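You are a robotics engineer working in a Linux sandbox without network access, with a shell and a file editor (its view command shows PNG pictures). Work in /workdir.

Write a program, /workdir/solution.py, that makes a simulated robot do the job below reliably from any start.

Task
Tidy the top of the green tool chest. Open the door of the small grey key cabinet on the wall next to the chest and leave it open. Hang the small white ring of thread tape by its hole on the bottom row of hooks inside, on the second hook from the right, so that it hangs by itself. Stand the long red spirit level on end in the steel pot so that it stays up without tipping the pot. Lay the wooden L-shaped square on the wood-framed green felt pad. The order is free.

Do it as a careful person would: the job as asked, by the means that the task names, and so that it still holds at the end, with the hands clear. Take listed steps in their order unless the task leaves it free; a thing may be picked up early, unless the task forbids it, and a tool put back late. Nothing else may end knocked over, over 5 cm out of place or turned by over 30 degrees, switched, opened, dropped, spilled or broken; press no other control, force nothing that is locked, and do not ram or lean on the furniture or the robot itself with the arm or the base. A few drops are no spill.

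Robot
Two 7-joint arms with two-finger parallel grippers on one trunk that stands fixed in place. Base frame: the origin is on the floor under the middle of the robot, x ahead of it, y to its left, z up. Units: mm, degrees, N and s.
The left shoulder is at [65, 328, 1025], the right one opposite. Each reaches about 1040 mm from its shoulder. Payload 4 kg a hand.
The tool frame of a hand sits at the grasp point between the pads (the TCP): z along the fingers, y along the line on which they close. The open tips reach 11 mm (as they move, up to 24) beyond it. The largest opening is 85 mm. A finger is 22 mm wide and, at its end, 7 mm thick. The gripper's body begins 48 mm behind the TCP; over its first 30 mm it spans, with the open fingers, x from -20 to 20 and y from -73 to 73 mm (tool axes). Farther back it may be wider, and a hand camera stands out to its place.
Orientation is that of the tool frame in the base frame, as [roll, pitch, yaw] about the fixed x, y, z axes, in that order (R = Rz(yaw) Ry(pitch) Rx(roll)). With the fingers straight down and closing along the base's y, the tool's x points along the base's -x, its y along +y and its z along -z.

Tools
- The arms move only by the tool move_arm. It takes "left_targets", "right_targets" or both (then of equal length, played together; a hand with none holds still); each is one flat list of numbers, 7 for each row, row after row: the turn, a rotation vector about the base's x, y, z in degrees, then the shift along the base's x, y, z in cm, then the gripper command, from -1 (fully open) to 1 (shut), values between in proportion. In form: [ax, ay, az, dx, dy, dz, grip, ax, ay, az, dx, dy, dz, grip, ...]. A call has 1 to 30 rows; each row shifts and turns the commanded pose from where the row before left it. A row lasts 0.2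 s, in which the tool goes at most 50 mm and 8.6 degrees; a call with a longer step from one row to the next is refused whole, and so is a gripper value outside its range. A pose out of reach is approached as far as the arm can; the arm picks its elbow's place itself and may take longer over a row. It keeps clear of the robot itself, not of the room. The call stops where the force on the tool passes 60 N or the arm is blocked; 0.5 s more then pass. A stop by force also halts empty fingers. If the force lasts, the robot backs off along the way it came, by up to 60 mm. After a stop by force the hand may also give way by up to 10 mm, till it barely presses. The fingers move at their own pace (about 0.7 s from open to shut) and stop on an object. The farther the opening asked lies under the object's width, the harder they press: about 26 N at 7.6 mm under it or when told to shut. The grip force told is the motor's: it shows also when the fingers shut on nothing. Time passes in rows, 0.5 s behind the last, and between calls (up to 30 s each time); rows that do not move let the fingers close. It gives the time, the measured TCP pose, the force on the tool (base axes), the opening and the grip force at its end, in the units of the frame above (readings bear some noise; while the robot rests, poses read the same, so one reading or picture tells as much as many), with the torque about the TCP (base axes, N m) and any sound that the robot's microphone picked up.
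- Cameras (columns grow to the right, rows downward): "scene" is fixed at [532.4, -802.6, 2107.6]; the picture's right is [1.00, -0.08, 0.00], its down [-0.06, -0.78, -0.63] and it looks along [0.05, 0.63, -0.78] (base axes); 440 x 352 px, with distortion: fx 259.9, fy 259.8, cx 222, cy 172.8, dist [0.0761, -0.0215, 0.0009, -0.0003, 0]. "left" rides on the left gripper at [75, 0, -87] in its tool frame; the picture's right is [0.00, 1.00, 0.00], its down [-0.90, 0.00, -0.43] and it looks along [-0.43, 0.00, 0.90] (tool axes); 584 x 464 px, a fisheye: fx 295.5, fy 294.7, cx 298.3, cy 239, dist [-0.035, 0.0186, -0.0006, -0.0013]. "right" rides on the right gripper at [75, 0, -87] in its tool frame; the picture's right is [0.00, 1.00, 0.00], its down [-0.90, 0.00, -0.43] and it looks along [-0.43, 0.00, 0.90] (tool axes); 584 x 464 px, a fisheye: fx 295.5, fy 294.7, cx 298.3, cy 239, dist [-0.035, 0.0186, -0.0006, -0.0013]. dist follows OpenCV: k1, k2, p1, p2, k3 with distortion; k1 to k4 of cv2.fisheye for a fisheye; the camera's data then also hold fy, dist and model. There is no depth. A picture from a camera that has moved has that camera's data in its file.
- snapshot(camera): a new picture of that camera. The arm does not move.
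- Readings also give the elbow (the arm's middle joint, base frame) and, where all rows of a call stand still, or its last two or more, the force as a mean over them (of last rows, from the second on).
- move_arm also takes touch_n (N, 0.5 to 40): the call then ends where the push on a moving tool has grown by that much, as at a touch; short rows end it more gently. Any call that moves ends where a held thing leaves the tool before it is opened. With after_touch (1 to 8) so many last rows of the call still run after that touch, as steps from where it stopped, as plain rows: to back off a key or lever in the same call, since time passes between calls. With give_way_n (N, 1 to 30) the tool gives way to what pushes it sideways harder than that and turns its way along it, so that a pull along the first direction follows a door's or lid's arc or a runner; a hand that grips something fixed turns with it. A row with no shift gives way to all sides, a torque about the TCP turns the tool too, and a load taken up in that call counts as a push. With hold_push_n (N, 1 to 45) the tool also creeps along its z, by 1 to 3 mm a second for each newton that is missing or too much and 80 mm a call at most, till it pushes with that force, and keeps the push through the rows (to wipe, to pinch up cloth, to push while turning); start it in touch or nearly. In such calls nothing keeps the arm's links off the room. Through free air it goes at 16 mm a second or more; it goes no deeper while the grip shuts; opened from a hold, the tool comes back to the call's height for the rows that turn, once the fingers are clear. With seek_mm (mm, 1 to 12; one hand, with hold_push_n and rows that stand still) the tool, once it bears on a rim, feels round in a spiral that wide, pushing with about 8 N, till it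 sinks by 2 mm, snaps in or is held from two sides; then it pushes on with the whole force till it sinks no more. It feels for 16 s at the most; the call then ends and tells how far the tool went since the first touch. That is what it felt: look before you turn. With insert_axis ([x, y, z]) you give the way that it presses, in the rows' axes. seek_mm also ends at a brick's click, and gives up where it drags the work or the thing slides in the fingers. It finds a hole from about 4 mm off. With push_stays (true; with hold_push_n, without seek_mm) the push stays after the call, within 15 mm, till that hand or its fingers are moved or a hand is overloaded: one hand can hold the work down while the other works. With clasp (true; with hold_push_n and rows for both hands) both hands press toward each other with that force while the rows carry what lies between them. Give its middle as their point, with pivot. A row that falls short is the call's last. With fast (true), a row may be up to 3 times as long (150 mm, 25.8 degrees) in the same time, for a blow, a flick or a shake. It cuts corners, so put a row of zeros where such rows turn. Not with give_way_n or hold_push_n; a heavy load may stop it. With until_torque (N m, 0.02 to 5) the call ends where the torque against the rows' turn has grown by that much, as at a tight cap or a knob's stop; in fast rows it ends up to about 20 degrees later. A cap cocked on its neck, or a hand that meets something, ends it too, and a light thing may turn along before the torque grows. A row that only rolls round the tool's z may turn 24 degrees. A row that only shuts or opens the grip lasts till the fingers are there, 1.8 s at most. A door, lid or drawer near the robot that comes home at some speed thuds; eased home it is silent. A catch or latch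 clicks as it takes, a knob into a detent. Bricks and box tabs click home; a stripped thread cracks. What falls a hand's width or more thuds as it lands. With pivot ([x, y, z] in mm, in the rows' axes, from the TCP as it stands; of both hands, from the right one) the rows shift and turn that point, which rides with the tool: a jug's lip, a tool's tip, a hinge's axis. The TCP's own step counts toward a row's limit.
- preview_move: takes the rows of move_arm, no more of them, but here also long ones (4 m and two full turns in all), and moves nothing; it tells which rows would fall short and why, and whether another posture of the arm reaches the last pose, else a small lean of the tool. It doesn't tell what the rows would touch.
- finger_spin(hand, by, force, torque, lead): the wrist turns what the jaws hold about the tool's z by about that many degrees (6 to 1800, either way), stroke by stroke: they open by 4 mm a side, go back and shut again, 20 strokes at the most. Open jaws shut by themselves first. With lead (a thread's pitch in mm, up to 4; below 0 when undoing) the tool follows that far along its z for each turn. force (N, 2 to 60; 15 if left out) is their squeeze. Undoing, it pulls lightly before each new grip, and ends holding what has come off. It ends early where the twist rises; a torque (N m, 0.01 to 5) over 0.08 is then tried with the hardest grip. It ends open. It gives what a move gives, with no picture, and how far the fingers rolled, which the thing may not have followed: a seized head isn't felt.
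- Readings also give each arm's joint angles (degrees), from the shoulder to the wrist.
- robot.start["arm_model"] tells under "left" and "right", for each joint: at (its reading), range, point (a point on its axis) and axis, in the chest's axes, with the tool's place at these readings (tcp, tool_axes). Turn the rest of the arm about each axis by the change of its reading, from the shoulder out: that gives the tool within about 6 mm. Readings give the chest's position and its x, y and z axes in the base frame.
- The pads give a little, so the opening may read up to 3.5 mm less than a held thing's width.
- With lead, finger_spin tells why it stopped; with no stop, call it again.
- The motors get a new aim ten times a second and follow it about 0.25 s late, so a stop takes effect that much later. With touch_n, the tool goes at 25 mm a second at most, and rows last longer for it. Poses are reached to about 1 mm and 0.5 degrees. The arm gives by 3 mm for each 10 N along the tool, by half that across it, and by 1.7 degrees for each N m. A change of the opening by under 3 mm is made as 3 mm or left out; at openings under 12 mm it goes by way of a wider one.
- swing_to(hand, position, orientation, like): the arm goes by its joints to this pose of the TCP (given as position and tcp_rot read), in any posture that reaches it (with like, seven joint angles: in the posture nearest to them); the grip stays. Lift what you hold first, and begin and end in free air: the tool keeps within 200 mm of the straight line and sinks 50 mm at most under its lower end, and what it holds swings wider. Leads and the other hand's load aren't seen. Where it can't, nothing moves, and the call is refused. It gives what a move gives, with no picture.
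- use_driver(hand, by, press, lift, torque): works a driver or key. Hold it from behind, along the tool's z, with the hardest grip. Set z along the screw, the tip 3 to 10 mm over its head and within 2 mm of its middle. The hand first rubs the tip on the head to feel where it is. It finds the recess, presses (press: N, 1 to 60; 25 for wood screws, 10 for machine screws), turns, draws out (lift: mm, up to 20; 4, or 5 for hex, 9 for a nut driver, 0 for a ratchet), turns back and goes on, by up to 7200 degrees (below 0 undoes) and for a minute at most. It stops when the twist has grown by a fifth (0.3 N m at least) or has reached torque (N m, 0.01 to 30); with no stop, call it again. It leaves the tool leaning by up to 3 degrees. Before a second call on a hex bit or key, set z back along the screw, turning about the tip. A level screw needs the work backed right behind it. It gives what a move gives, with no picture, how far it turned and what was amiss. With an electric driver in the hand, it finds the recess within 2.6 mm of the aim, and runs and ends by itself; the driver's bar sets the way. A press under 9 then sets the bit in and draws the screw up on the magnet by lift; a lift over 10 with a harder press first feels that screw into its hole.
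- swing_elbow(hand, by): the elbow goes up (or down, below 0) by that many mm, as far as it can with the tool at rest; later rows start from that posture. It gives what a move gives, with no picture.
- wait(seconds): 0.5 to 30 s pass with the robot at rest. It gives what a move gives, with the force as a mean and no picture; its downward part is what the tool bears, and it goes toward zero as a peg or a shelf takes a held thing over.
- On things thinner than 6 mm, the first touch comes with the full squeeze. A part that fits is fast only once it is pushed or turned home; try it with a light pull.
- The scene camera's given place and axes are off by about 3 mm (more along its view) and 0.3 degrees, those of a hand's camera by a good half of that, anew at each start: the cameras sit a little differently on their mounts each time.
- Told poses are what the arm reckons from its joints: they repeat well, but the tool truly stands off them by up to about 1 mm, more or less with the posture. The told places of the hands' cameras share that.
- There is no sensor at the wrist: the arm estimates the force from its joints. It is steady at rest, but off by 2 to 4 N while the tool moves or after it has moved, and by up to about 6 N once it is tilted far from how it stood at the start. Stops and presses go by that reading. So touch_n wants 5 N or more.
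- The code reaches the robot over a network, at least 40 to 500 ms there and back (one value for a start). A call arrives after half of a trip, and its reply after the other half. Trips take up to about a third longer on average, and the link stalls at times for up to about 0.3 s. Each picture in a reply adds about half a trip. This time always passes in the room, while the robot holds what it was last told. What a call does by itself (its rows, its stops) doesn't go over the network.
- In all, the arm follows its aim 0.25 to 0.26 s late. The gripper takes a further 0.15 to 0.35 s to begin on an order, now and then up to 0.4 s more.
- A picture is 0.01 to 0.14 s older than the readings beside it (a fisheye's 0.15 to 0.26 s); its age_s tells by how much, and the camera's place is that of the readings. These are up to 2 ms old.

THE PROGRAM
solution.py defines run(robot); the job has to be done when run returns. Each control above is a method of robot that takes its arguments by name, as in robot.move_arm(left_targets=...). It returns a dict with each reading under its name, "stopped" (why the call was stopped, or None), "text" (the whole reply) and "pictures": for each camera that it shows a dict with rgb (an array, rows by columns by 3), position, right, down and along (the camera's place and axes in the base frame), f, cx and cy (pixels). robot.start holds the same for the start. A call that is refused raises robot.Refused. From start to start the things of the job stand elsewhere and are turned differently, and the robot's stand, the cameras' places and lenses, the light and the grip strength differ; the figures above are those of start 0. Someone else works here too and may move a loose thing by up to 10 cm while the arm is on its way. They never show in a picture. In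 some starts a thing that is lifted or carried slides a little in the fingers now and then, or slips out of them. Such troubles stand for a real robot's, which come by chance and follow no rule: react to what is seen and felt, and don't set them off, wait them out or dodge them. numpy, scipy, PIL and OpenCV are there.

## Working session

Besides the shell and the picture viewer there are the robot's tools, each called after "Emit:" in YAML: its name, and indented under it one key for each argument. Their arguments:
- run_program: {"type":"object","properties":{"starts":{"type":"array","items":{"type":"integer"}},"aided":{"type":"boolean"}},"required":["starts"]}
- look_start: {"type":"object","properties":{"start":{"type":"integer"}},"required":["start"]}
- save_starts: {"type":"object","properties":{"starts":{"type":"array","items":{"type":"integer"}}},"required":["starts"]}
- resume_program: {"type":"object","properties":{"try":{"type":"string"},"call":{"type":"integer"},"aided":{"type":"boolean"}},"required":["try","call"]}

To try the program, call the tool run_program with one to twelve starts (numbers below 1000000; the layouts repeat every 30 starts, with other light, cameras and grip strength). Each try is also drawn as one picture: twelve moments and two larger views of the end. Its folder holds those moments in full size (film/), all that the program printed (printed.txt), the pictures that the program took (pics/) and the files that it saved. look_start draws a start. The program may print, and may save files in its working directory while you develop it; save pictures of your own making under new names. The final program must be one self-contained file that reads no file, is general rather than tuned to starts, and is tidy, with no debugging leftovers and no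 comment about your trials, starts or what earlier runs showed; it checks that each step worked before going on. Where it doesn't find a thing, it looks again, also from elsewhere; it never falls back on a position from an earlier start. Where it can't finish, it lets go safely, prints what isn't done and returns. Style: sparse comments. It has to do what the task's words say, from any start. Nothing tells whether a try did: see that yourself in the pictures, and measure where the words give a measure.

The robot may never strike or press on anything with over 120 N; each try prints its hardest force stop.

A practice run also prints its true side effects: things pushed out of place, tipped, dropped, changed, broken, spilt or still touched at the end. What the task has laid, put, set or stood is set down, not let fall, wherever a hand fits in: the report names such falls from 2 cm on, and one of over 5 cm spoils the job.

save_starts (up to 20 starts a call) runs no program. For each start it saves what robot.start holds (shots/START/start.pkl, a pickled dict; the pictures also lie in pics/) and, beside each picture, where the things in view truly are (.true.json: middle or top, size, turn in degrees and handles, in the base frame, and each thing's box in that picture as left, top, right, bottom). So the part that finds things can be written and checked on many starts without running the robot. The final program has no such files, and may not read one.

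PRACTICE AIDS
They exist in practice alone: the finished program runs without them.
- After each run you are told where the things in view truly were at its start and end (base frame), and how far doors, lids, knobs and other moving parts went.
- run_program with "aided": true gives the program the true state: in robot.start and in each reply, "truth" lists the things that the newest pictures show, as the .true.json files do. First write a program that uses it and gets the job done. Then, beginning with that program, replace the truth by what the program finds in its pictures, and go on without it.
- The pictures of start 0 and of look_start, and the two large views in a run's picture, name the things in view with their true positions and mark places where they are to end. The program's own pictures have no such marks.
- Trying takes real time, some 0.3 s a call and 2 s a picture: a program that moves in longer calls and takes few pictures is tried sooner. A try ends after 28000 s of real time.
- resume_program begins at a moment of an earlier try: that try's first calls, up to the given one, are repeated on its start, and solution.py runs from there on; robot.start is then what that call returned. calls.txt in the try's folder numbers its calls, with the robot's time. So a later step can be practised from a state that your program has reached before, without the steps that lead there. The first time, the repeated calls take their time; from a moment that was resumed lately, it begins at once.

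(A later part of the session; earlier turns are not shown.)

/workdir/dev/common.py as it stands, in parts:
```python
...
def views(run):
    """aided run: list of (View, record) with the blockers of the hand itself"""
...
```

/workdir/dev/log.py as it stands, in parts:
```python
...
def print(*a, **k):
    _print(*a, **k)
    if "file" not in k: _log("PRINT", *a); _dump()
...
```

```bash
cd /workdir && cat src/c_motion.py
```

```text
class Trouble(Exception):
    pass


class Missing(Trouble):
    """A thing was looked for from all sides in vain."""


class Solid:
    """A box in some frame or, with a radius and no extent in x and y, a cylinder along its z."""

    def __init__(self, frame, x, y, z, radius=0.0):
        low, high = np.array([x, y, z], float).T
        self.local = inv(frame @ pose(p=(low + high) / 2))
        self.half, self.radius = (high - low) / 2, radius

    def distance(self, points):
        x, y, z = np.abs(self.local[:3, :3] @ points.reshape(-1, 3).T + self.local[:3, 3:]) - self.half[:, None]
        flat = signed_length(x, y) - self.radius
        return signed_length(flat, z).reshape(points.shape[:-1])

    def blocks(self, eye, points, grow=0.0):
        """Which of the points it hides from the eye."""
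        e = apply(self.local, eye)
        d = apply(self.local, points) - e + 1e-7
        half = self.half + [self.radius, self.radius, 0] + grow
        a, b = (-half - e) / d, (half - e) / d
        enter, leave = np.minimum(a, b).max(-1), np.maximum(a, b).min(-1)
        if self.radius:
            square = d[..., 0] ** 2 + d[..., 1] ** 2
            middle = -(d[..., :2] @ e[:2]) / square
            span = np.sqrt(np.maximum(middle ** 2 - (e[:2] @ e[:2] - half[0] ** 2) / square, 0))
            enter, leave = np.maximum(enter, middle - span), np.minimum(leave, middle + span)
        return np.maximum(enter, 0) < np.minimum(leave, 1)


def signed_length(a, b):
    return np.sqrt(np.maximum(a, 0) ** 2 + np.maximum(b, 0) ** 2) + np.minimum(np.maximum(a, b), 0)


def spare(centres, radii, solids, balls=None):
    """The least free space round each row of balls, up to FAR."""
    least = np.full(len(centres), FAR)
    if not centres.size:
        return least
    low, high = centres.min((0, 1)), centres.max((0, 1))
    middle, extent = (low + high) / 2, np.linalg.norm(high - low) / 2 + radii.max() + FAR
    for solid in solids:
        if solid.distance(middle) < extent:
            least = np.minimum(least, (solid.distance(centres) - radii).min(1))
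    if balls is not None:
        for *point, radius in balls[np.linalg.norm(balls[:, :3] - middle, axis=1) - balls[:, 3] < extent]:
            least = np.minimum(least, (np.linalg.norm(centres - point, axis=2) - radii).min(1) - radius)
    return least


def finger_reach(width):
    return np.sqrt(57.15 ** 2 - (width / 2 - 5.4) ** 2) - 32.5


def finger_balls(width):
    tip = finger_reach(width)
    return np.array([(x, side * (width / 2 + 4), tip - back, 6.5)
                     for side in (1, -1) for x in (-5.5, 5.5) for back in (5.5, 17, 29)])


def gripper_balls(width):
    linkage = [(width / 2 + 13, finger_reach(width) - 50, 19), (50, -66, 25), (17, -68, 24), (45, -90, 24)]
    return np.array([(0, side * y, z, r) for side in (1, -1) for y, z, r in linkage]
                    + [(-38, 0, -100, 29), (55, 27, -148, 27), (55, -27, -148, 27), (0, 0, -108, 42), (0, 0, -145, 47),
                       (80, 0, -100, 25), (48, 0, -112, 22)])


def link_balls(joints):
    first, second, share, radii = LINKS.T
    share = share[:, None]
    return joints[:, first.astype(int)] * (1 - share) + joints[:, second.astype(int)] * share, radii


def raised_elbow(joints):
    """The robot tends to raise an elbow that is sent low. Gives the joints then, and the elbow's angle from the top."""
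    shoulder, elbow, wrist = joints[:, 1], joints[:, 3], joints[:, 5]
    line = unit(wrist - shoulder)
    out = elbow - shoulder - line * ((elbow - shoulder) * line).sum(1, keepdims=True)
    radius, top = np.linalg.norm(out, axis=1, keepdims=True), unit(UP - line * line[:, 2:])
    angle = np.degrees(np.arccos(np.clip((unit(out) * top).sum(1), -1, 1)))
    joints = joints.copy()
    joints[:, 3] += radius * unit(unit(out) + 1.1 * ramp(angle, 35, 90)[:, None] * top) - out
    return joints, angle


def carried(balls, R, p):
    return p[:, None] + balls[:, :3] @ R.transpose(0, 2, 1), balls[:, 3]


class Space:
    """What one arm has to keep clear of. Fingers and load may touch the solids named in `touch`."""

    def __init__(self, kin, solids, other=None, width=OPEN, load=None, touch=()):
        self.kin, self.other = kin, other
        self.solids, self.untouched, self.outside = (
            [s for name, group in solids.items() if name not in spared for s in group] for spared in ([], touch, ["trunk"]))
        self.column = Solid(pose(p=kin.shoulder), (0, 0), (0, 0), (-300, 45), 60)
        self.body = gripper_balls(width)
        self.tips = finger_balls(width) if load is None else np.vstack([finger_balls(width), load])

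    def hand(self, R, p):
        return np.minimum(spare(*carried(self.body, R, p), self.solids + [self.column], self.other),
                          spare(*carried(self.tips, R, p), self.untouched + [self.column], self.other))

    def links(self, joints, R, p):
        centres, radii = link_balls(joints)
        raised = link_balls(raised_elbow(joints)[0])[0]
        least = np.minimum(spare(centres, radii, self.solids, self.other), spare(raised[:, 3:6], radii[3:6], self.outside))
        outer, sizes = carried(np.vstack([self.body[-7:], self.tips[::3]]), R, p)
        for k in (0, 2, 4):
            least = np.minimum(least, (np.linalg.norm(outer - centres[:, k:k + 1], axis=2) - sizes).min(1) - radii[k])
        return least

    def __call__(self, q):
        joints, _, R, p = self.kin.chain(q)
        return np.minimum(self.hand(R, p), self.links(joints, R, p))


class Stroke:
    """Straight tool moves from `first` through legs of (pose, space), with a cost of its own."""

    def __init__(self, arm, first, legs, cost=0.0, **notes):
        self.arm, self.first, self.legs, self.cost = arm, first, legs, cost
        self.__dict__.update(notes)

    def steps(self):
        poses = [self.first]
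        for k, (T, space) in enumerate(self.legs):
            poses = poses[-1:] + between(poses[-1], T, 25, 6)
            yield np.array(poses[k > 0:]), space

    def rehearse(self, q=None):
        """Costs, first and last postures of the ways in which the arm can do this, best first."""
        kin = self.arm.kin
        nothing = np.zeros(0), np.zeros((0, 7)), np.zeros((0, 7))
        if not all(kin.reaches(T) for T in [self.first] + [T for T, _ in self.legs]):
            return nothing
        steps = list(self.steps())
        hand, grace = FAR, 0 if q is None else GRACE
        for Ts, space in steps:
            hand = min(hand, space.hand(Ts[:, :3, :3], Ts[:, :3, 3]).min())
            if hand < -grace:
                return nothing
        q = first = kin.postures(self.first) if q is None else np.atleast_2d(q)
        worst = np.zeros(len(q))
        for Ts, space in steps:
            for T in Ts:
                if not len(q):
                    return nothing
                before = q
                q, miss = kin.track(q, T, 3)
                joints, _, R, p = kin.chain(q)
                room, margin, pace = space.links(joints, R, p), kin.margin(q), np.abs(q - before).max(1)
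                worst = np.maximum(worst, np.maximum(40 - room, 0) + 1.5 * np.maximum(20 - margin, 0)
                                   + 1.5 * np.maximum(28 - q[:, 3], 0) + np.maximum(pace - 12, 0))
                good = (miss < 1.5) & (room > -grace) & (margin > 5 - grace) & (pace < 30)
                q, first, worst = q[good], first[good], worst[good]
        if len(q):
            worst += 0.4 * np.maximum(raised_elbow(kin.chain(first)[0])[1] - 55, 0)
        order = np.argsort(worst)
        return worst[order] + self.cost + 1.5 * max(15 - hand, 0), first[order], q[order]

    def swept(self, q):
        """The balls of the arm all along the stroke, begun in this posture."""
        balls = [self.arm.balls(q)]
        for Ts, _ in self.steps():
            for k, T in enumerate(Ts):
                q = self.arm.kin.track(q, T, 3)[0]
                if (len(Ts) - k) % 4 == 1:
                    balls.append(self.arm.balls(q))
        return np.vstack(balls)

    def possible(self):
        """Whether the arm can make it from where both arms stand."""
        for _, space in self.legs:
            space.other = self.arm.other.balls()
        lead_in = Stroke(self.arm, self.arm.tcp, [(self.first, self.legs[0][1])] + self.legs)
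        return len(lead_in.rehearse(self.arm.q)[0]) > 0

    def check(self):
        """The poses of the stroke, provided that it is possible."""
        if not self.possible():
            raise Trouble(f"the {self.arm.name} arm has no room for its next move")
        return [self.first] + [T for T, _ in self.legs]


Plan = namedtuple("Plan", "cost stroke firsts last")


def best_strokes(strokes, start=None, weight=TRAVEL_COST):
    """The cheapest Plan, counting the way from `start` or from where the arm is; None if no stroke can be made."""
    best = None
    for stroke in sorted(strokes, key=lambda s: s.cost):
        if best and stroke.cost + 8 > best.cost:
            break
        costs, first, last = stroke.rehearse()
        costs = costs + weight * np.linalg.norm(first - (stroke.arm.q if start is None else start), axis=1)
        costs += BUMP_COST * (cdist(first, stroke.arm.bumps, "chebyshev") < 30).sum(1) + PARK_COST * stroke.arm.parked
        order = np.argsort(costs)
        if len(order) and (not best or costs[order[0]] < best.cost):
            order = order[costs[order] < costs[order[0]] + 8][:6]
            best = Plan(costs[order[0]], stroke, first[order], last[order[0]])
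    return best


class Router:
    """Finds joint moves from a posture to one of several goals, by growing a tree from either side."""

    def __init__(self, space, start, goals, shunned, rng):
        self.space, self.shunned, self.rng = space, shunned, rng
        self.ends = np.vstack([start, goals])
        self.tight = space(self.ends) - 1

    def advance(self, a, b, margin):
        """The share of each way from a to b that is free. Close to a tight end less room is asked."""
        a, b = np.broadcast_arrays(np.atleast_2d(a), b)
        counts = (np.abs(b - a).sum(1) / 6).astype(int) + 1
        way, share = np.repeat(np.arange(len(a)), counts), np.concatenate([np.arange(1, n + 1) / n for n in counts])
        q = a[way] + share[:, None] * (b - a)[way]
        away = cdist(q, self.ends, "chebyshev")
        blocked = self.space(q) < np.minimum(margin, (self.tight + 0.6 * away).min(1))
        blocked |= cdist(q, self.shunned, "chebyshev").min(1, initial=np.inf) < np.minimum(20, away.min(1))
        free = np.ones(len(a))
        np.minimum.at(free, way[blocked], (share - 1 / counts[way])[blocked])
        return free

    def connect(self, margin, rounds):
        kin, rng = self.space.kin, self.rng
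        q, parent = self.ends, np.arange(len(self.ends))
        side, fresh = parent > 0, parent[1:]
        for k in range(rounds):
            distances = cdist(q[fresh], q) + 1e6 * (side[fresh, None] == side)
            order = np.argsort(distances.min(1))[:8]
            a, b = fresh[order], distances.argmin(1)[order]
            joined = np.flatnonzero(self.advance(q[a], q[b], margin) == 1)
            if len(joined):
                path = sorted([a[joined[0]], b[joined[0]]], key=lambda node: side[node])
                while parent[path[0]] != path[0]:
                    path.insert(0, parent[path[0]])
                while parent[path[-1]] != path[-1]:
                    path.append(parent[path[-1]])
                return q[path]
            aims = rng.choice(q, 40) + rng.normal(size=(40, 7)) * rng.uniform(10, 35 + 3 * k, (40, 1))
            aims = np.clip(aims, kin.low + [8, 8, 8, 15, 8, 8, 8], kin.high - 8)
            near = (cdist(aims, q) + 1e6 * (side == k % 2)).argmin(1)
            share = self.advance(q[near], aims, margin)[:, None]
            grown = share[:, 0] > 0
            fresh = np.r_[0, len(q) + np.arange(grown.sum())]
            q = np.vstack([q, (q[near] + np.where(share < 1, 0.8 * share, 1) * (aims - q[near]))[grown]])
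            parent, side = np.r_[parent, near[grown]], np.r_[side, side[near[grown]]]
        return None

    def shorten(self, path, margin):
        for k in range(12):
            last = np.flatnonzero(np.r_[1, self.advance(path[0], path[2:], margin) == 1]).max() if len(path) > 2 else 0
            path = np.delete(path, np.arange(1, last + 1), 0)[::-1]
            for n in range(1, len(path) - 1):
                a, via, b = path[n - 1:n + 2]
                options = via + ((a + b) / 2 - via) * self.rng.uniform(0, 1, (10, 7)) ** self.rng.uniform(0.3, 3, (10, 1))
                options = options[(self.advance(a, options, margin) == 1) & (self.advance(b, options, margin) == 1)]
                path[n] = min([via, *options], key=lambda q: np.linalg.norm(q - a) + np.linalg.norm(q - b))
        return path

    def route(self):
        for margin, rounds in ((35, 12), (25, 20), (12, 40)):
            path = self.connect(margin, rounds)
            if path is not None:
                path = self.shorten(path, margin)
                return [piece for a, b in zip(path, path[1:])
                        for piece in np.linspace(a, b, int(np.abs(a - b).max() / 55) + 2)[1:]]
        return None


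class Arm:
    def __init__(self, name, kin):
        self.name, self.kin = name, kin
        self.width = OPEN
        self.load = self.other = None
        self.parked = False
        self.lens_error = np.zeros(3)
        self.bumps = np.zeros((0, 7))

    def read(self, reply):
        self.q = np.array(reply[self.name + "_joint angles"], float)
        self.tcp = pose(Rotation.from_euler("xyz", reply[self.name + "_tcp_rot"], degrees=True).as_matrix(),
                        reply[self.name + "_position"])
        self.opening = reply[self.name + "_opening"]
        if self.load:
            self.load.pose = self.tcp @ self.load.grip

    def balls(self, q=None, loaded=True):
        joints, _, R, p = self.kin.chain(self.q if q is None else q)
        hand = np.vstack([gripper_balls(self.opening), finger_balls(self.opening)[::3]])
        if loaded and self.load:
            hand = np.vstack([hand, self.load.balls_at(self.load.grip)])
        return np.vstack([np.column_stack([c[0], r]) for c, r in (link_balls(joints), carried(hand, R, p))])


class Mover:
    """Moves the arms among the solids known so far. An empty arm makes way for the other."""

    def __init__(self, robot):
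        self.robot = robot
        start = robot.start
        trunk = pose(np.array(start["chest axes"], float).T, start["chest position"])
        self.arms = [Arm(name, Kinematics(start["arm_model"][name], trunk)) for name in ("left", "right")]
        self.arms[1].other, self.arms[0].other = self.arms
        self.solids = {"trunk": [Solid(trunk, *box) for box in TRUNK]}
        self.work_zones = []
        self.rng = np.random.default_rng(0)
        self.read(start)

    def read(self, reply):
        for arm in self.arms:
            arm.read(reply)
        return reply["stopped"]

    def space(self, arm, width, load=None, touch=(), **changed):
        other = arm.other
        solids = {**self.solids, **changed,
                  "other shoulder": [Solid(pose(p=other.kin.shoulder), (0, 0), (0, 0), (-300, 60), 65)]}
        return Space(arm.kin, solids, other.balls() if other.load else None, width, load, touch)

    def present_space(self, arm, **changed):
        return self.space(arm, arm.opening, arm.load.balls_at(arm.load.grip) if arm.load else None, **changed)

    def rows(self, arm, rows, **options):
        command = float(np.clip(1 - 2 * arm.width / OPEN, -1, 1))
        flat = [float(v) for shift, rotation in rows for v in (*rotation, *(np.asarray(shift) / 10), command)]
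        return self.read(self.robot.move_arm(**{arm.name + "_targets": flat}, **options))

    def grip(self, arm, width):
        if arm.width != width:
            arm.width = width
            self.rows(arm, [(np.zeros(3), np.zeros(3))] * 3)

    def follow(self, arm, *targets, mm=25, degrees=5, **options):
        """Straight moves through the targets; tells why the arm stopped early, if it did."""
        poses = [arm.tcp]
        for T in targets:
            poses += between(poses[-1], T, mm, degrees)
        rows = [gap(a, b) for a, b in zip(poses, poses[1:])]
        for k in range(0, len(rows), 30):
            stopped = self.rows(arm, rows[k:k + 30], **options)
            if stopped:
                return stopped
        return None

    def move(self, arm, *targets, **options):
        stopped = self.follow(arm, *targets, **options)
        if stopped or not close(arm.tcp, targets[-1], 8):
            arm.bumps = np.vstack([arm.bumps, arm.q])
            raise Trouble(f"the {arm.name} arm did not get where it was sent ({stopped or 'short'})")

    @contextmanager
    def or_back_to(self, arm, *poses):
        """In case of trouble the tool draws back through these poses."""
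        try:
            yield
        except Trouble:
            self.follow(arm, *poses, mm=12)
            raise

    def swing_to(self, arm, q):
        T = arm.kin.forward(q)
        return self.read(self.robot.swing_to(hand=arm.name, position=T[:3, 3].tolist(), like=q.tolist(),
                                             orientation=roll_pitch_yaw(T[:3, :3]).tolist()))

    def swing(self, arm, q, depth=0):
        """A move by the joints, in halves where the robot refuses it whole. If it meets something, it goes back."""
        before = arm.q
        try:
            stopped = self.swing_to(arm, q)
        except self.robot.Refused:
            return depth < 2 and self.swing(arm, (before + q) / 2, depth + 1) and self.swing(arm, q, depth + 1)
        if stopped:
            arm.bumps = np.vstack([arm.bumps, arm.q, q])
            self.swing_to(arm, before)
            raise Trouble(f"the {arm.name} arm was stopped on its way ({stopped})")
        return True

    def drive(self, arm, goals):
        """Brings the arm to one of the postures, by a new route whenever it strays or is refused."""
        shunned = arm.bumps
        for _ in range(6):
            space = self.present_space(arm)
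            space.other = arm.other.balls()
            path = Router(space, arm.q, goals, shunned, self.rng).route()
            if path is None:
                break
            for q in path:
                if not self.swing(arm, q):
                    shunned = np.vstack([shunned, (arm.q + 2 * q) / 3])
                    break
                if q is path[-1]:
                    return
                if np.abs(arm.q - q).max() > 12:
                    break
        raise Trouble(f"the {arm.name} arm found no way")

    def park(self, arm, keep_off):
        """Takes an arm out of the work zones and away from the given balls."""
        space = self.present_space(arm, zones=self.work_zones)
        space.other = np.vstack([arm.other.balls(), keep_off])
        if space(arm.q)[0] < 25:
            q = arm.q[None]
            for spread in (60, 40, 25, 15):
                tried = self.rng.choice(q, 2000) + self.rng.normal(size=(2000, 7)) * spread
                q = np.vstack([q, np.clip(tried, arm.kin.low + 20, arm.kin.high - 20)])
                q = q[np.argsort(np.linalg.norm(q - arm.q, axis=1) - 5 * space(q))[:12]]
            self.drive(arm, q[:4])
        arm.parked = True

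    def travel(self, plan):
        arm = plan.stroke.arm
        if not arm.other.load:
            self.park(arm.other, plan.stroke.swept(plan.firsts[0]))
        arm.parked = False
        self.drive(arm, plan.firsts)
        return arm
```

```bash
cd /workdir && cat dev/lg.sh dev/sum.sh; dev/sum.sh 027; cat dev/log.py | head -80
```

```text
#!/bin/bash
# lg.sh run [from] [to]: compact log (no swings; only the first of a series of in-hand fits)
sed 's/stopped in row \([0-9]*\) (\([a-z]*\) hand): the force on the tool changed by as much as was asked[^)]*/TOUCH\1/; s/<<module>//' /workdir/runs/$1/log.txt | grep -v ' 0.00 0 d' | awk -v a=${2:-0} -v b=${3:-99999} -v sw=${4:-0} '{t=substr($0,2,index($0," c")-2)+0; m=($0~/measure_grip/); if(t>=a&&t<=b&&!(m&&pm)&&(sw||$0!~/ sw /))print; pm=m}' | sed 's/  */ /g' | cut -c1-165
#!/bin/bash
# sum.sh RUNNO: troubles and oddities per start
for d in /workdir/runs/$1_start*; do echo "== $(basename $d) $(tail -1 $d/log.txt | cut -c1-40)"; grep -E "PRINT|REFUSED|elbow [0-9]{3}|blocked|60 N|passe" $d/log.txt | grep -v "job is done" | sed 's/  */ /g' | cut -c1-150 | head -${2:-8}; done
== 027_start43 [463.6 c169] cpu 102.033058384
[ 71.2 c17] REFUSED swing_to it found no way there; nothing moved [42.1 39.7 12.5 32.8 73.4 66.3 19.8]
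[115.3 c31] REFUSED swing_to it found no way there; nothing moved [ 62. 46.1 23.6 30.2 81.8 95.8 -73.4]
[370.5 c127] REFUSED swing_to it found no way there; nothing moved [ 3.4 32.9 16.6 76.8 -122.2 70.6 115.6]
[373.1 c128] REFUSED swing_to it found no way there; nothing moved [ 3.4 32.9 16.6 76.8 -122.2 70.6 115.6]
== 027_start44 [456.6 c195] cpu 106.926929209
[ 31.2 c7] REFUSED swing_to it found no way there; nothing moved [ 61.8 13.5 53.4 74.5 35.3 10. -51.2]
[ 61.4 c16] REFUSED swing_to it found no way there; nothing moved [52.4 42.4 48.9 34.2 42.9 58. 25.2]
[ 63.4 c17] REFUSED swing_to it found no way there; nothing moved [52.4 42.4 48.9 34.2 42.9 58. 25.2]
[100.0 c32] REFUSED swing_to it found no way there; nothing moved [ 59.1 45.7 11.9 30.2 91.2 98.8 -74. ]
[283.1 c104] PRINT lay_square: the fingers missed the square
[382.6 c151] REFUSED swing_to it found no way there; nothing moved [ 2.5 31. 17.4 80.2 -121.7 72.9 116.1]
== 027_start45 [614.8 c251] cpu 146.89217534
[ 36.6 c9] REFUSED swing_to it found no way there; nothing moved [127.7 -27.9 82.1 95.2 35. -8.3 -7.5]
[ 39.4 c10] REFUSED swing_to it found no way there; nothing moved [127.7 -27.9 82.1 95.2 35. -8.3 -7.5]
[191.7 c62] PRINT hang_tape: the tape slipped out of the fingers
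[220.9 c74] PRINT hang_tape: the tape does not show where it was
[259.4 c91] REFUSED swing_to it found no way there; nothing moved [ 52.5 46.5 51.8 58.4 -7.8 -17.3 -61.9]
[263.6 c93] REFUSED swing_to it found no way there; nothing moved [ 59. 54.8 61.9 69.2 -14.4 -50. -62.9]
[402.1 c148] PRINT lay_square: the square did not come to bear
[420.0 c158] PRINT lay_square: the square did not come to bear
== 027_start46 [345.4 c145] cpu 145.110362173
[ 29.4 c6] REFUSED swing_to it found no way there; nothing moved [128.5 -28. 82.8 94.8 36.4 -8.3 -8.8]
[ 31.6 c7] REFUSED swing_to it found no way there; nothing moved [128.5 -28. 82.8 94.8 36.4 -8.3 -8.8]
[115.7 c39] PRINT hang_tape: the tape has moved
[304.1 c124] REFUSED swing_to it found no way there; nothing moved [ -12. 28.3 0. 83.8 -114.8 70.7 119.8]
== 027_start47 [345.0 c149] cpu 86.826522178
[ 31.4 c7] REFUSED swing_to it found no way there; nothing moved [127.8 -27.9 82.6 94.9 39.9 -8.4 -12.3]
[ 33.7 c8] REFUSED swing_to it found no way there; nothing moved [127.8 -27.9 82.6 94.9 39.9 -8.4 -12.3]
[ 94.5 c26] REFUSED swing_to it found no way there; nothing moved [127.7 -28. 82.6 95.3 38.8 -8.7 -11.1]
[275.0 c115] REFUSED swing_to it found no way there; nothing moved [-14.2 30.7 0. 79.5 66.9 -71.8 -62.8]
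[276.6 c116] REFUSED swing_to it found no way there; nothing moved [-14.2 30.7 0. 79.5 66.9 -71.8 -62.8]
== 027_start48 [333.5 c137] cpu 147.166883353
[ 27.8 c6] REFUSED swing_to it found no way there; nothing moved [127.2 -27.9 82.4 95. 40.8 -8.4 -13.2]
[ 29.9 c7] REFUSED swing_to it found no way there; nothing moved [127.2 -27.9 82.4 95. 40.8 -8.4 -13.2]
== 027_start50 [375.2 c160] cpu 92.06805522
[ 41.4 c12] REFUSED swing_to it found no way there; nothing moved [ 72.6 53.5 79. 32.3 34.3 82.7 -65.7]
[ 87.5 c30] REFUSED swing_to it found no way there; nothing moved [ 71.9 51.2 68.7 32.5 44.1 84.7 -68.4]
== 027_start51 [435.7 c185] cpu 94.919786111
[ 41.9 c9] sw r [ 83 37 105 91 -131 67 84] [ 11 10 -18 88 56 -25 -54] off 187 elbow 266 o 85.3 
[ 65.4 c15] REFUSED swing_to it found no way there; nothing moved [49.6 40.4 37.5 34.8 53.5 60. 22.6]
[ 97.7 c27] REFUSED swing_to it found no way there; nothing moved [ 72. 51.1 68.9 32.8 44.1 84.6 -68.4]
[293.9 c109] REFUSED swing_to it found no way there; nothing moved [ 15.1 38.9 22.1 56.7 95.4 -30.9 -117. ]
[319.1 c124] PRINT lay_square: the square does not show where it was
[352.1 c140] REFUSED swing_to it found no way there; nothing moved [ 1.9 41.4 13.9 60.6 65. -83.5 -76.9]
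[354.5 c141] REFUSED swing_to it found no way there; nothing moved [ 1.9 41.4 13.9 60.6 65. -83.5 -76.9]


# ---- dev logging (not part of the final program) ----
import sys as _sys, time as _time, pickle as _pickle
np.set_printoptions(precision=1, suppress=True, linewidth=200)
_T = [0.0, 0, 0]; _J = []; _last = {}
def _log(*a):
    with open("log.txt", "a") as f:
        print(f"[{_T[0]:5.1f} c{_T[1]}]", *a, file=f)
def _who(d=2):
    f = _sys._getframe(d); out = []
    while f and len(out) < 3:
        n = f.f_code.co_name
        if n not in ("w", "<genexpr>", "attempt", "run", "rows", "follow", "move", "swing", "drive", "look", "travel", "<lambda>"): out.append(n)
        f = f.f_back
    return "<".join(out[:2])
class _Robot:
    def __init__(s, r): s._r = r; s.start = r.start; s.Refused = r.Refused; s.job = None
    def truth(s, things, cam):
        names = {'thread tape':'tape','spirit level':'level','stick pot':'pot','clamping square':'square','felted display panel':'pad'}
        for t in things:
            if t["name"] in names:
                n = names[t["name"]]; th = getattr(_J[0], n); c = np.array(t["centre"])
                held = [a for a in _J[0].arms if a.load is th]
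                if held: _log("    TRUE held", n, "in tool", apply(inv(held[0].tcp), c), c, t["yaw"], t["tilt"])
                elif np.linalg.norm(c - _last.get(n, c * 0)) > 1.5: _log("    TRUE", n, c, t.get("yaw"), t.get("tilt"))
                _last[n] = c
        with open("views.pkl", "ab") as f:
            _pickle.dump(dict(call=_T[1], cam=cam, truth=things, arms={a.name: dict(tcp=a.tcp, q=a.q, opening=a.opening, lens=a.lens_error, load=a.load and a.load.name, grip=a.load and a.load.grip, nominal=a.load and a.load.grasp.grip) for a in _J[0].arms}), f)
    def __getattr__(s, name):
        fn = getattr(s._r, name)
        def w(**k):
            try: rep = fn(**k)
            except s._r.Refused as e:
                _log("REFUSED", name, str(e)[:200], np.array(k.get("like", []))); raise
            _T[1] += 1; _T[0] = rep.get("t", _T[0])
            if name == "move_arm":
                h = "left" if "left_targets" in k else "right"; rows = np.reshape(k[h + "_targets"], (-1, 7))
                _log("  mv", h[0], _who(), len(rows), rows[:, 3:6].sum(0) * 10, "p", np.array(rep[h + "_position"]), "F", np.array(rep[h + "_wrist_force"]), "o", rep[h + "_opening"], rep["stopped"] or "")
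            elif name == "swing_to":
                h = k["hand"]; d = np.abs(np.array(rep[h + "_joint angles"]) - k["like"]).max()
                _log("  sw", h[0], np.round(k["like"]).astype(int), np.round(rep[h + "_joint angles"]).astype(int) if d > 12 else "", f"off {d:.0f} elbow {np.linalg.norm(_K(h).chain(k['like'])[0][0, 3] - _K(h).chain(rep[h + '_joint angles'])[0][0, 3]):.0f}", "o", rep[h + "_opening"], rep["stopped"] or "")
            elif name == "snapshot":
                _log("  PIC", _T[1], k["camera"], _who())
                if "truth" in rep: s.truth(rep["truth"], k["camera"])
            return rep
        return w
def _wrap(cls, name, after):
    fn = getattr(cls, name)
    def w(self, *a, **k):
        r = fn(self, *a, **k); after(self, r, *a, **k); return r
    setattr(cls, name, w)
def _pose(T): return "None" if T is None else f"{T[:3,3]} {roll_pitch_yaw(T[:3,:3])}"
_fit = fit; _names = {id(v): k for k, v in list(globals().items()) if isinstance(v, Shape)}
def fit(shape, T, *a, **k):
    r = _fit(shape, T, *a, **k); who = _who()
    if not who.startswith("find_") and r.count and _sys._getframe(1).f_code.co_name not in ("<listcomp>", "fits") and not (who.startswith("sighting") and r.share > .8 and close(T, r.pose, 3, 2)):
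        d, rv = gap(T, r.pose); _log("    fit", _names.get(id(shape)), who, f"{r.share:.2f} {r.count}", "d", d, rv)
    return r
_travel = Mover.travel
def travel(self, plan):
    g = getattr(plan.stroke, "grasp", None)
    _log("PLAN", _who(), plan.stroke.arm.name, f"{plan.cost:.0f}", _pose(plan.stroke.first), "" if g is None else f"tilt {np.degrees(np.arccos(min(1,-plan.stroke.first[2,2]))):.0f} lean {g.lean}")
    _dump()
    return _travel(self, plan)
Mover.travel = travel
_wrap(Scene, "search", lambda s, r, t, v: _log("  search", t.name, r and _pose(t.pose)))
_wrap(Scene, "set_cabinet", lambda s, r, T: _log("  cabinet", _pose(T)))
_wrap(Scene, "measure_door", lambda s, r, v: _log("  door", r))
_wrap(Handler, "measure_grip", lambda s, r, a, *x, **k: _log("  grip", a.load.name, _pose(a.load.grip)))
_K = lambda h: _J[0].arms[h == 'right'].kin
_wrap(Scene, '__init__', lambda s, r, *a: _J.append(s))
_print = print
def print(*a, **k):
    _print(*a, **k)
    if "file" not in k: _log("PRINT", *a); _dump()
def _dump():
    j = _J[0]
    if j.chest is None: return
    with open("states.pkl", "ab") as f:
```

```bash
cd /workdir && for s in 44 45 51; do echo == $s; grep -n "try_at\|seat" runs/027_start$s/log.txt | cut -c1-200 | head -30; done
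```

```text
== 44
231:[409.8 c168]   mv r try_at<seat_level 1 [0. 0. 0.] p [ 751.2 -176.3 1303.6] F [ 1.  -3.9 -4.9] o 21.8 
232:[413.9 c169]   mv r try_at<seat_level 9 [  0.1   0.4 -86.9] p [ 751.2 -176.6 1216.4] F [ 1.6 -2.4 -4. ] o 21.8 
233:[416.2 c170]   mv r try_at<seat_level 28 [  0.1   0.7 -30.7] p [ 750.9 -176.2 1212.8] F [ 0.8 -4.2 -3. ] o 21.8 stopped in row 8 (right hand): the force on the tool changed by as much as was asked
234:[417.1 c171]   mv r try_at<seat_level 1 [0.  0.  3.9] p [ 751.1 -176.4 1213.7] F [ 1.3 -3.2 -8.6] o 21.8 
235:[418.4 c172]   mv r try_at<seat_level 3 [ 1.5 -0.5  3. ] p [ 752.2 -177.2 1219.3] F [ 0.8 -2.6 -6.1] o 21.8 
236:[420.7 c173]   mv r try_at<seat_level 30 [  0.4   0.3 -32.5] p [ 752.6 -177.  1214.1] F [ 1.7 -3.  -2.5] o 21.8 stopped in row 8 (right hand): the force on the tool changed by as much as was asked
237:[421.6 c174]   mv r try_at<seat_level 1 [0.  0.  2.6] p [ 753.  -177.  1214.2] F [ 1.3 -2.4 -8. ] o 21.8 
238:[423.1 c175]   mv r try_at<seat_level 3 [ 1.  -0.7  2.5] p [ 753.6 -177.5 1219.2] F [ 1.2 -3.3 -5.4] o 21.8 
239:[425.3 c176]   mv r try_at<seat_level 30 [  0.4  -0.2 -32.4] p [ 753.4 -177.7 1215. ] F [ 2.1 -3.  -3.6] o 21.8 stopped in row 8 (right hand): the force on the tool changed by as much as was asked
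240:[426.2 c177]   mv r try_at<seat_level 1 [0.  0.  1.7] p [ 753.7 -177.9 1215. ] F [ 1.8 -2.8 -6.7] o 21.8 
241:[428.7 c178]   mv r try_at<seat_level 9 [-3.7  3.1  1.7] p [ 750.  -174.6 1217.7] F [ 1.8 -2.9 -7. ] o 21.8 
242:[430.9 c179]   mv r try_at<seat_level 30 [  0.   -0.2 -32. ] p [ 749.5 -174.8 1215.2] F [ 0.6 -3.1 -3.7] o 21.8 stopped in row 8 (right hand): the force on the tool changed by as much as was asked
243:[431.9 c180]   mv r try_at<seat_level 1 [0.  0.  1.5] p [ 749.9 -174.8 1215.2] F [ 1.3 -3.2 -5.6] o 21.8 
244:[433.3 c181]   mv r try_at<seat_level 4 [-0.9  1.3  1.5] p [ 749.2 -172.8 1217.8] F [ 2.2 -2.8 -7.2] o 21.8 
245:[435.5 c182]   mv r try_at<seat_level 30 [ -0.2  -0.7 -32.1] p [ 748.6 -173.2 1215.4] F [ 1.5 -3.5 -2.7] o 21.8 stopped in row 8 (right hand): the force on the tool changed by as much as was asked
246:[436.4 c183]   mv r try_at<seat_level 1 [0.  0.  1.3] p [ 749.3 -173.  1215.3] F [ 0.5 -3.1 -6.9] o 21.8 
247:[438.7 c184]   mv r try_at<seat_level 8 [ 2.6 -3.4  1.4] p [ 751.6 -176.9 1217.6] F [ 1.3 -2.4 -7. ] o 21.8 
248:[440.9 c185]   mv r try_at<seat_level 30 [  0.3   0.5 -31.9] p [ 751.3 -176.2 1215. ] F [ 1.9 -2.8 -3.5] o 21.8 stopped in row 8 (right hand): the force on the tool changed by as much as was asked
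249:[441.8 c186]   mv r try_at<seat_level 1 [0.  0.  1.7] p [ 751.5 -176.6 1215. ] F [ 1.7 -2.7 -6.3] o 21.8 
250:[443.1 c187]   mv r try_at<seat_level 3 [ 1.8 -0.7  1.7] p [ 753.5 -178.2 1217.3] F [ 1.2 -2.7 -7.6] o 21.8 
251:[445.3 c188]   mv r try_at<seat_level 29 [ -0.2   0.9 -31.6] p [ 752.7 -177.5 1215. ] F [ 1.2 -2.3 -4.4] o 21.8 stopped in row 8 (right hand): the force on the tool changed by as much as was asked
252:[446.2 c189]   mv r try_at<seat_level 1 [0.  0.  1.7] p [ 753.6 -177.4 1215.2] F [ 0.3 -2.4 -7.1] o 21.8 
253:[448.0 c190]   mv r try_at<seat_level 5 [-2.3  1.5  1.5] p [ 750.9 -175.8 1217.5] F [ 1.4 -2.9 -8.5] o 21.8 
254:[450.0 c191]   mv r try_at<seat_level 29 [  0.4  -0.1 -31.8] p [ 750.2 -176.  1215.3] F [ 0.7 -3.3 -3.5] o 21.8 stopped in row 7 (right hand): the force on the tool changed by as much as was asked
== 45
295:[555.2 c224]   mv r try_at<seat_level 1 [0. 0. 0.] p [ 777.9 -181.8 1300.4] F [ -1.6   0.7 -10.4] o 22.0 
296:[559.4 c225]   mv r try_at<seat_level 9 [ -0.7  -0.8 -86.3] p [ 776.7 -183.  1214.2] F [ -2.7   2.1 -11.1] o 22.0 
297:[562.5 c226]   mv r try_at<seat_level 29 [  0.5   0.4 -31.1] p [ 776.1 -183.  1206.2] F [-1.2  2.  -8.2] o 22.0 stopped in row 11 (right hand): the force on the tool changed by as much as was aske
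298:[563.7 c227]   mv r try_at<seat_level 2 [0.  0.  7.9] p [ 776.5 -183.2 1212.6] F [ -1.3   1.7 -12.8] o 22.0 
299:[565.1 c228]   mv r try_at<seat_level 3 [0.9 0.5 1.5] p [ 777.6 -182.3 1213.7] F [ -2.8   1.2 -13.6] o 22.0 
300:[568.4 c229]   mv r try_at<seat_level 28 [ -0.2  -0.4 -30.6] p [ 777.2 -182.7 1205.4] F [-2.6  0.6 -7.2] o 22.0 stopped in row 13 (right hand): the force on the tool changed by as much as was aske
301:[570.6 c230]   mv r try_at<seat_level 3 [0.  0.  8.7] p [ 776.9 -182.8 1214.5] F [ -3.3   0.2 -12.3] o 22.0 
302:[572.2 c231]   mv r try_at<seat_level 4 [ 0.8  0.1 -0.4] p [ 777.9 -182.7 1213.8] F [ -2.6   1.7 -11. ] o 22.0 
303:[575.1 c232]   mv r try_at<seat_level 28 [ -0.2  -0.  -30.7] p [ 777.2 -181.9 1207.5] F [-2.   0.1 -7.5] o 22.0 stopped in row 10 (right hand): the force on the tool changed by as much as was aske
304:[576.3 c233]   mv r try_at<seat_level 2 [0.  0.  6.6] p [ 778.  -182.4 1213.3] F [ -2.8   0.8 -10.5] o 22.0 
305:[579.1 c234]   mv r try_at<seat_level 10 [-1.  -0.1  0.8] p [ 776.8 -181.9 1214.4] F [ -3.2  -0.2 -10.2] o 22.0 
306:[581.4 c235]   mv r try_at<seat_level 29 [  0.2  -0.6 -31.3] p [ 776.5 -182.6 1211. ] F [-2.   2.4 -8.4] o 22.0 stopped in row 7 (right hand): the force on the tool changed by as much as was asked
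307:[582.4 c236]   mv r try_at<seat_level 1 [0.  0.  3.1] p [ 777.3 -182.9 1212.4] F [ -2.    1.5 -11.7] o 22.0 
308:[583.8 c237]   mv r try_at<seat_level 3 [-0.5  0.5  1.7] p [ 776.2 -181.9 1215.1] F [ -3.8   1.9 -10.8] o 22.0 
309:[588.6 c238]   mv r try_at<seat_level 30 [  0.6  -0.5 -32. ] p [ 776.  -181.8 1197.6] F [ -0.1   1.9 -10.8] o 22.0 stopped in row 20 (right hand): the force on the tool changed by as much as was a
310:[590.4 c239]   mv r try_at<seat_level 5 [ 0.   0.  16.5] p [ 776.4 -181.6 1214.1] F [ -1.7   1.4 -10.3] o 22.0 
311:[592.8 c240]   mv r try_at<seat_level 8 [ 0.9 -1.1 -0. ] p [ 777.2 -182.8 1214. ] F [ -3.2   0.6 -10.4] o 22.0 
312:[595.7 c241]   mv r try_at<seat_level 29 [  0.1   0.1 -30.9] p [ 777.1 -182.4 1206.7] F [-2.   1.5 -9.6] o 22.0 stopped in row 11 (right hand): the force on the tool changed by as much as was aske
313:[597.0 c242]   mv r try_at<seat_level 2 [0.  0.  7.4] p [ 777.  -182.6 1213. ] F [ -1.7   1.7 -13.8] o 22.0 
314:[598.5 c243]   mv r try_at<seat_level 4 [ 0.6 -0.1  1.1] p [ 777.  -182.3 1214.5] F [ -0.6   0.1 -10.1] o 22.0 
315:[601.0 c244]   mv r try_at<seat_level 29 [  0.6  -0.4 -31.4] p [ 776.8 -182.7 1211.5] F [-2.8  1.1 -8.8] o 22.0 stopped in row 8 (right hand): the force on the tool changed by as much as was asked
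316:[602.0 c245]   mv r try_at<seat_level 1 [0.  0.  2.6] p [ 777.7 -181.9 1211.4] F [ -3.3   1.4 -13.5] o 22.0 
317:[605.0 c246]   mv r try_at<seat_level 11 [-0.9 -0.5  2.7] p [ 776.3 -182.2 1215.6] F [ -0.4   0.5 -10.2] o 22.0 
318:[607.6 c247]   mv r try_at<seat_level 30 [  0.5  -0.2 -32.5] p [ 775.8 -182.3 1211.9] F [-1.1  1.3 -8.1] o 22.0 stopped in row 9 (right hand): the force on the tool changed by as much as was asked
== 51
216:[377.8 c158]   mv r try_at<seat_level 1 [0. 0. 0.] p [ 746.5  -95.7 1300.1] F [ 2.8  0.4 -0.8] o 22.0 
217:[382.7 c159]   mv r try_at<seat_level 9 [  0.1   0.5 -87.8] p [ 746.2  -93.5 1212.4] F [ 2.7 -0.2 -1.7] o 22.0 
218:[386.4 c160]   mv r try_at<seat_level 29 [  0.4  -1.7 -31.1] p [ 745.9  -94.5 1202.2] F [ 2.6 -0.3 -0.7] o 22.0 stopped in row 15 (right hand): the force on the tool changed by as much as was aske
219:[388.4 c161]   mv r try_at<seat_level 3 [ 0.   0.  10.1] p [ 746.1  -94.4 1210.6] F [-0.6  0.4 -3.2] o 22.0 
220:[390.4 c162]   mv r try_at<seat_level 3 [ 0.9 -0.9  1.7] p [ 747.3  -95.8 1214.1] F [ 3.   1.6 -3. ] o 22.0 
221:[393.7 c163]   mv r try_at<seat_level 30 [ -0.3   0.5 -32.8] p [ 747.6  -95.4 1202.8] F [ 1.3 -0.4  0.2] o 22.0 stopped in row 13 (right hand): the force on the tool changed by as much as was aske
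222:[395.0 c164]   mv r try_at<seat_level 3 [0.  0.  9.5] p [ 747.4  -94.8 1213.6] F [ 2.1  0.  -2.9] o 22.0 
223:[396.7 c165]   mv r try_at<seat_level 4 [ 0.  -0.6 -1.3] p [ 747.7  -96.  1210.7] F [ 0.2  1.4 -2.3] o 22.0 
224:[399.2 c166]   mv r try_at<seat_level 27 [ -0.3   0.6 -29.4] p [ 747.2  -96.  1205.6] F [1.9 1.4 0. ] o 22.0 stopped in row 9 (right hand): the force on the tool changed by as much as was asked; t
225:[400.5 c167]   mv r try_at<seat_level 2 [0.  0.  6.7] p [ 747.   -95.6 1211.2] F [ 2.4  1.5 -6. ] o 22.0 
226:[403.1 c168]   mv r try_at<seat_level 10 [-0.8  0.6  1.1] p [ 746.   -94.6 1213.6] F [ 1.6 -0.2 -2.4] o 22.0 
227:[405.9 c169]   mv r try_at<seat_level 30 [  0.2  -0.4 -32.3] p [ 746.2  -94.8 1205.6] F [ 2.5  0.5 -0.2] o 22.0 stopped in row 11 (right hand): the force on the tool changed by as much as was aske
228:[407.1 c170]   mv r try_at<seat_level 2 [0.  0.  6.7] p [ 746.7  -95.2 1211.3] F [ 2.6  0.5 -5.8] o 22.0 
229:[408.3 c171]   mv r try_at<seat_level 3 [-0.9  0.4  1. ] p [ 745.5  -93.9 1213. ] F [ 3.1  0.3 -5.8] o 22.0 
230:[411.2 c172]   mv r try_at<seat_level 29 [  0.3  -0.9 -31.7] p [ 745.8  -95.  1205.6] F [ 2.1 -1.3  0. ] o 22.0 stopped in row 11 (right hand): the force on the tool changed by as much as was aske
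231:[412.3 c173]   mv r try_at<seat_level 2 [0.  0.  6.7] p [ 745.7  -94.5 1211.3] F [ 0.8  0.5 -7.4] o 22.0 
232:[414.5 c174]   mv r try_at<seat_level 8 [ 1.1 -0.7  1. ] p [ 745.9  -95.6 1213. ] F [ 2.2  0.2 -3.3] o 22.0 
233:[417.6 c175]   mv r try_at<seat_level 29 [  0.9   0.4 -31.7] p [ 745.9  -95.4 1204.9] F [ 2.   1.6 -1.3] o 22.0 stopped in row 12 (right hand): the force on the tool changed by as much as was aske
234:[419.0 c176]   mv r try_at<seat_level 2 [0.  0.  7.4] p [ 746.7  -95.2 1211.2] F [ 0.6  1.1 -6.6] o 22.0 
235:[420.3 c177]   mv r try_at<seat_level 3 [ 0.5 -0.1  1.1] p [ 746.6  -95.7 1212.7] F [ 1.7 -0.4 -4.1] o 22.0 
236:[423.0 c178]   mv r try_at<seat_level 29 [  0.6   0.4 -31.4] p [ 747.   -95.5 1205.6] F [ 2.1  0.  -1.5] o 22.0 stopped in row 10 (right hand): the force on the tool changed by as much as was aske
237:[424.0 c179]   mv r try_at<seat_level 2 [0.  0.  6.7] p [ 746.9  -94.8 1211.8] F [ 1.7  0.1 -5.7] o 22.0 
238:[425.7 c180]   mv r try_at<seat_level 5 [-0.3 -0.4  0.5] p [ 746.2  -95.3 1213.2] F [ 1.3  1.2 -2.5] o 22.0 
239:[429.4 c181]   mv r try_at<seat_level 29 [  0.4   0.1 -31.9] p [ 746.6  -95.6 1201.4] F [ 2.3  0.5 -1.9] o 22.0 stopped in row 15 (right hand): the force on the tool changed by as much as was aske
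```

```bash
cd /workdir && ls runs/027_start44; for s in 43 44 45 46 47 48 50 51; do echo == $s; grep "TRUE pot\|TRUE level" runs/027_start$s/log.txt | tail -3 | sed 's/  */ /g'; grep "try_at" runs/027_start$s/log.txt | grep "stopped\|2[0-9] \[\|30 \[" | sed 's/.* p \[\([^]]*\)\].*/\1/' | awk '{printf "%s ", $3} END{print ""}'; done; python3 - <<'E'
import pickle
for s in (43,44,45,46,47,48,50,51):
    f=open(f'/workdir/runs/027_start{s}/views.pkl','rb'); out=[]
    while True:
        try: v=pickle.load(f)
        except EOFError: break
        p=[t for t in v['truth'] if t['name']=='stick pot']; l=[t for t in v['truth'] if t['name']=='spirit level']
        if p and l: out.append((v['call'],p[0].get('yaw'),l[0].get('yaw'),l[0].get('tilt'),l[0]['centre'][2]))
    print(s,out[-2:])
E
```

```text
calls.txt
film
film.png
log.txt
pics
printed.txt
solution.py
states.pkl
views.pkl
== 43
[185.1 c54] TRUE pot [ 772. -155. 1025.] 87.0 0
[463.6 c169] TRUE level [ 776. -153. 1189.] 150.0 90
[463.6 c169] TRUE pot [ 776. -154. 1025.] 82.0 0
1203.9 1206.5 1206.6 1204.8 1205.7 1205.1 1196.4 1191.4 
== 44
[ 15.2 c6] TRUE pot [ 796. -144. 1025.] -165.0 0
[172.4 c58] TRUE pot [ 760. -163. 1025.] -164.0 0
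[456.6 c195] TRUE level [ 759. -162. 1208.] 129.0 90
1212.8 1214.1 1215. 1215.2 1215.4 1215. 1215. 1215.3 
== 45
[350.2 c123] TRUE pot [ 781. -179. 1025.] 173.0 0
[490.2 c194] TRUE level [ 714. -431. 986.] 45.0 0
[614.8 c251] TRUE level [ 782. -179. 1208.] -3.0 90
1206.2 1205.4 1207.5 1211. 1197.6 1206.7 1211.5 1211.9 
== 46
[ 12.5 c5] TRUE pot [ 754. -235. 1025.] -42.0 0
[217.6 c82] TRUE pot [ 737. -200. 1025.] -41.0 0
[345.4 c145] TRUE level [ 738. -199. 1189.] -21.0 90
1185.6 
== 47
[ 12.6 c5] TRUE pot [ 767. -192. 1025.] -124.0 0
[149.7 c46] TRUE pot [ 750. -223. 1025.] -124.0 0
[345.0 c149] TRUE level [ 751. -222. 1189.] -172.0 90
1204.6 1196.1 1205.1 1195.1 1186.8 
== 48
[ 12.4 c5] TRUE pot [ 761. -269. 1025.] 47.0 0
[203.2 c73] TRUE pot [ 741. -236. 1025.] 46.0 0
[333.5 c137] TRUE level [ 742. -237. 1189.] 49.0 90
1186.9 
== 50
[ 4.5 c3] TRUE pot [ 745. -109. 1025.] -45.0 0
[148.8 c54] TRUE pot [ 727. -142. 1025.] -44.0 0
[375.2 c160] TRUE level [ 727. -143. 1189.] 146.0 90
1210.8 1210.4 1206.5 1209.2 1199. 
== 51
[257.0 c95] TRUE pot [ 747. -93. 1025.] 151.0 0
[435.7 c185] TRUE level [ 747. -93. 1202.] 51.0 91
[435.7 c185] TRUE pot [ 749. -90. 1025.] 142.0 0
1202.2 1202.8 1205.6 1205.6 1205.6 1204.9 1205.6 1201.4 
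43 [(141, 87.0, -74.0, 90, 1300.0), (169, 82.0, 150.0, 90, 1189.0)]
44 [(167, -164.0, -154.0, 90, 1296.0), (195, -170.0, 129.0, 90, 1208.0)]
45 [(223, 173.0, 86.0, 90, 1302.0), (251, 170.0, -3.0, 90, 1208.0)]
46 [(138, -41.0, -33.0, 90, 1302.0), (145, -41.0, -21.0, 90, 1189.0)]
47 [(130, -124.0, 14.0, 90, 1302.0), (149, -124.0, -172.0, 90, 1189.0)]
48 [(130, 46.0, -11.0, 90, 1301.0), (137, 46.0, 49.0, 90, 1189.0)]
50 [(141, -44.0, -67.0, 90, 1303.0), (160, -38.0, 146.0, 90, 1189.0)]
51 [(157, 151.0, 52.0, 90, 1302.0), (185, 142.0, 51.0, 91, 1202.0)]
```

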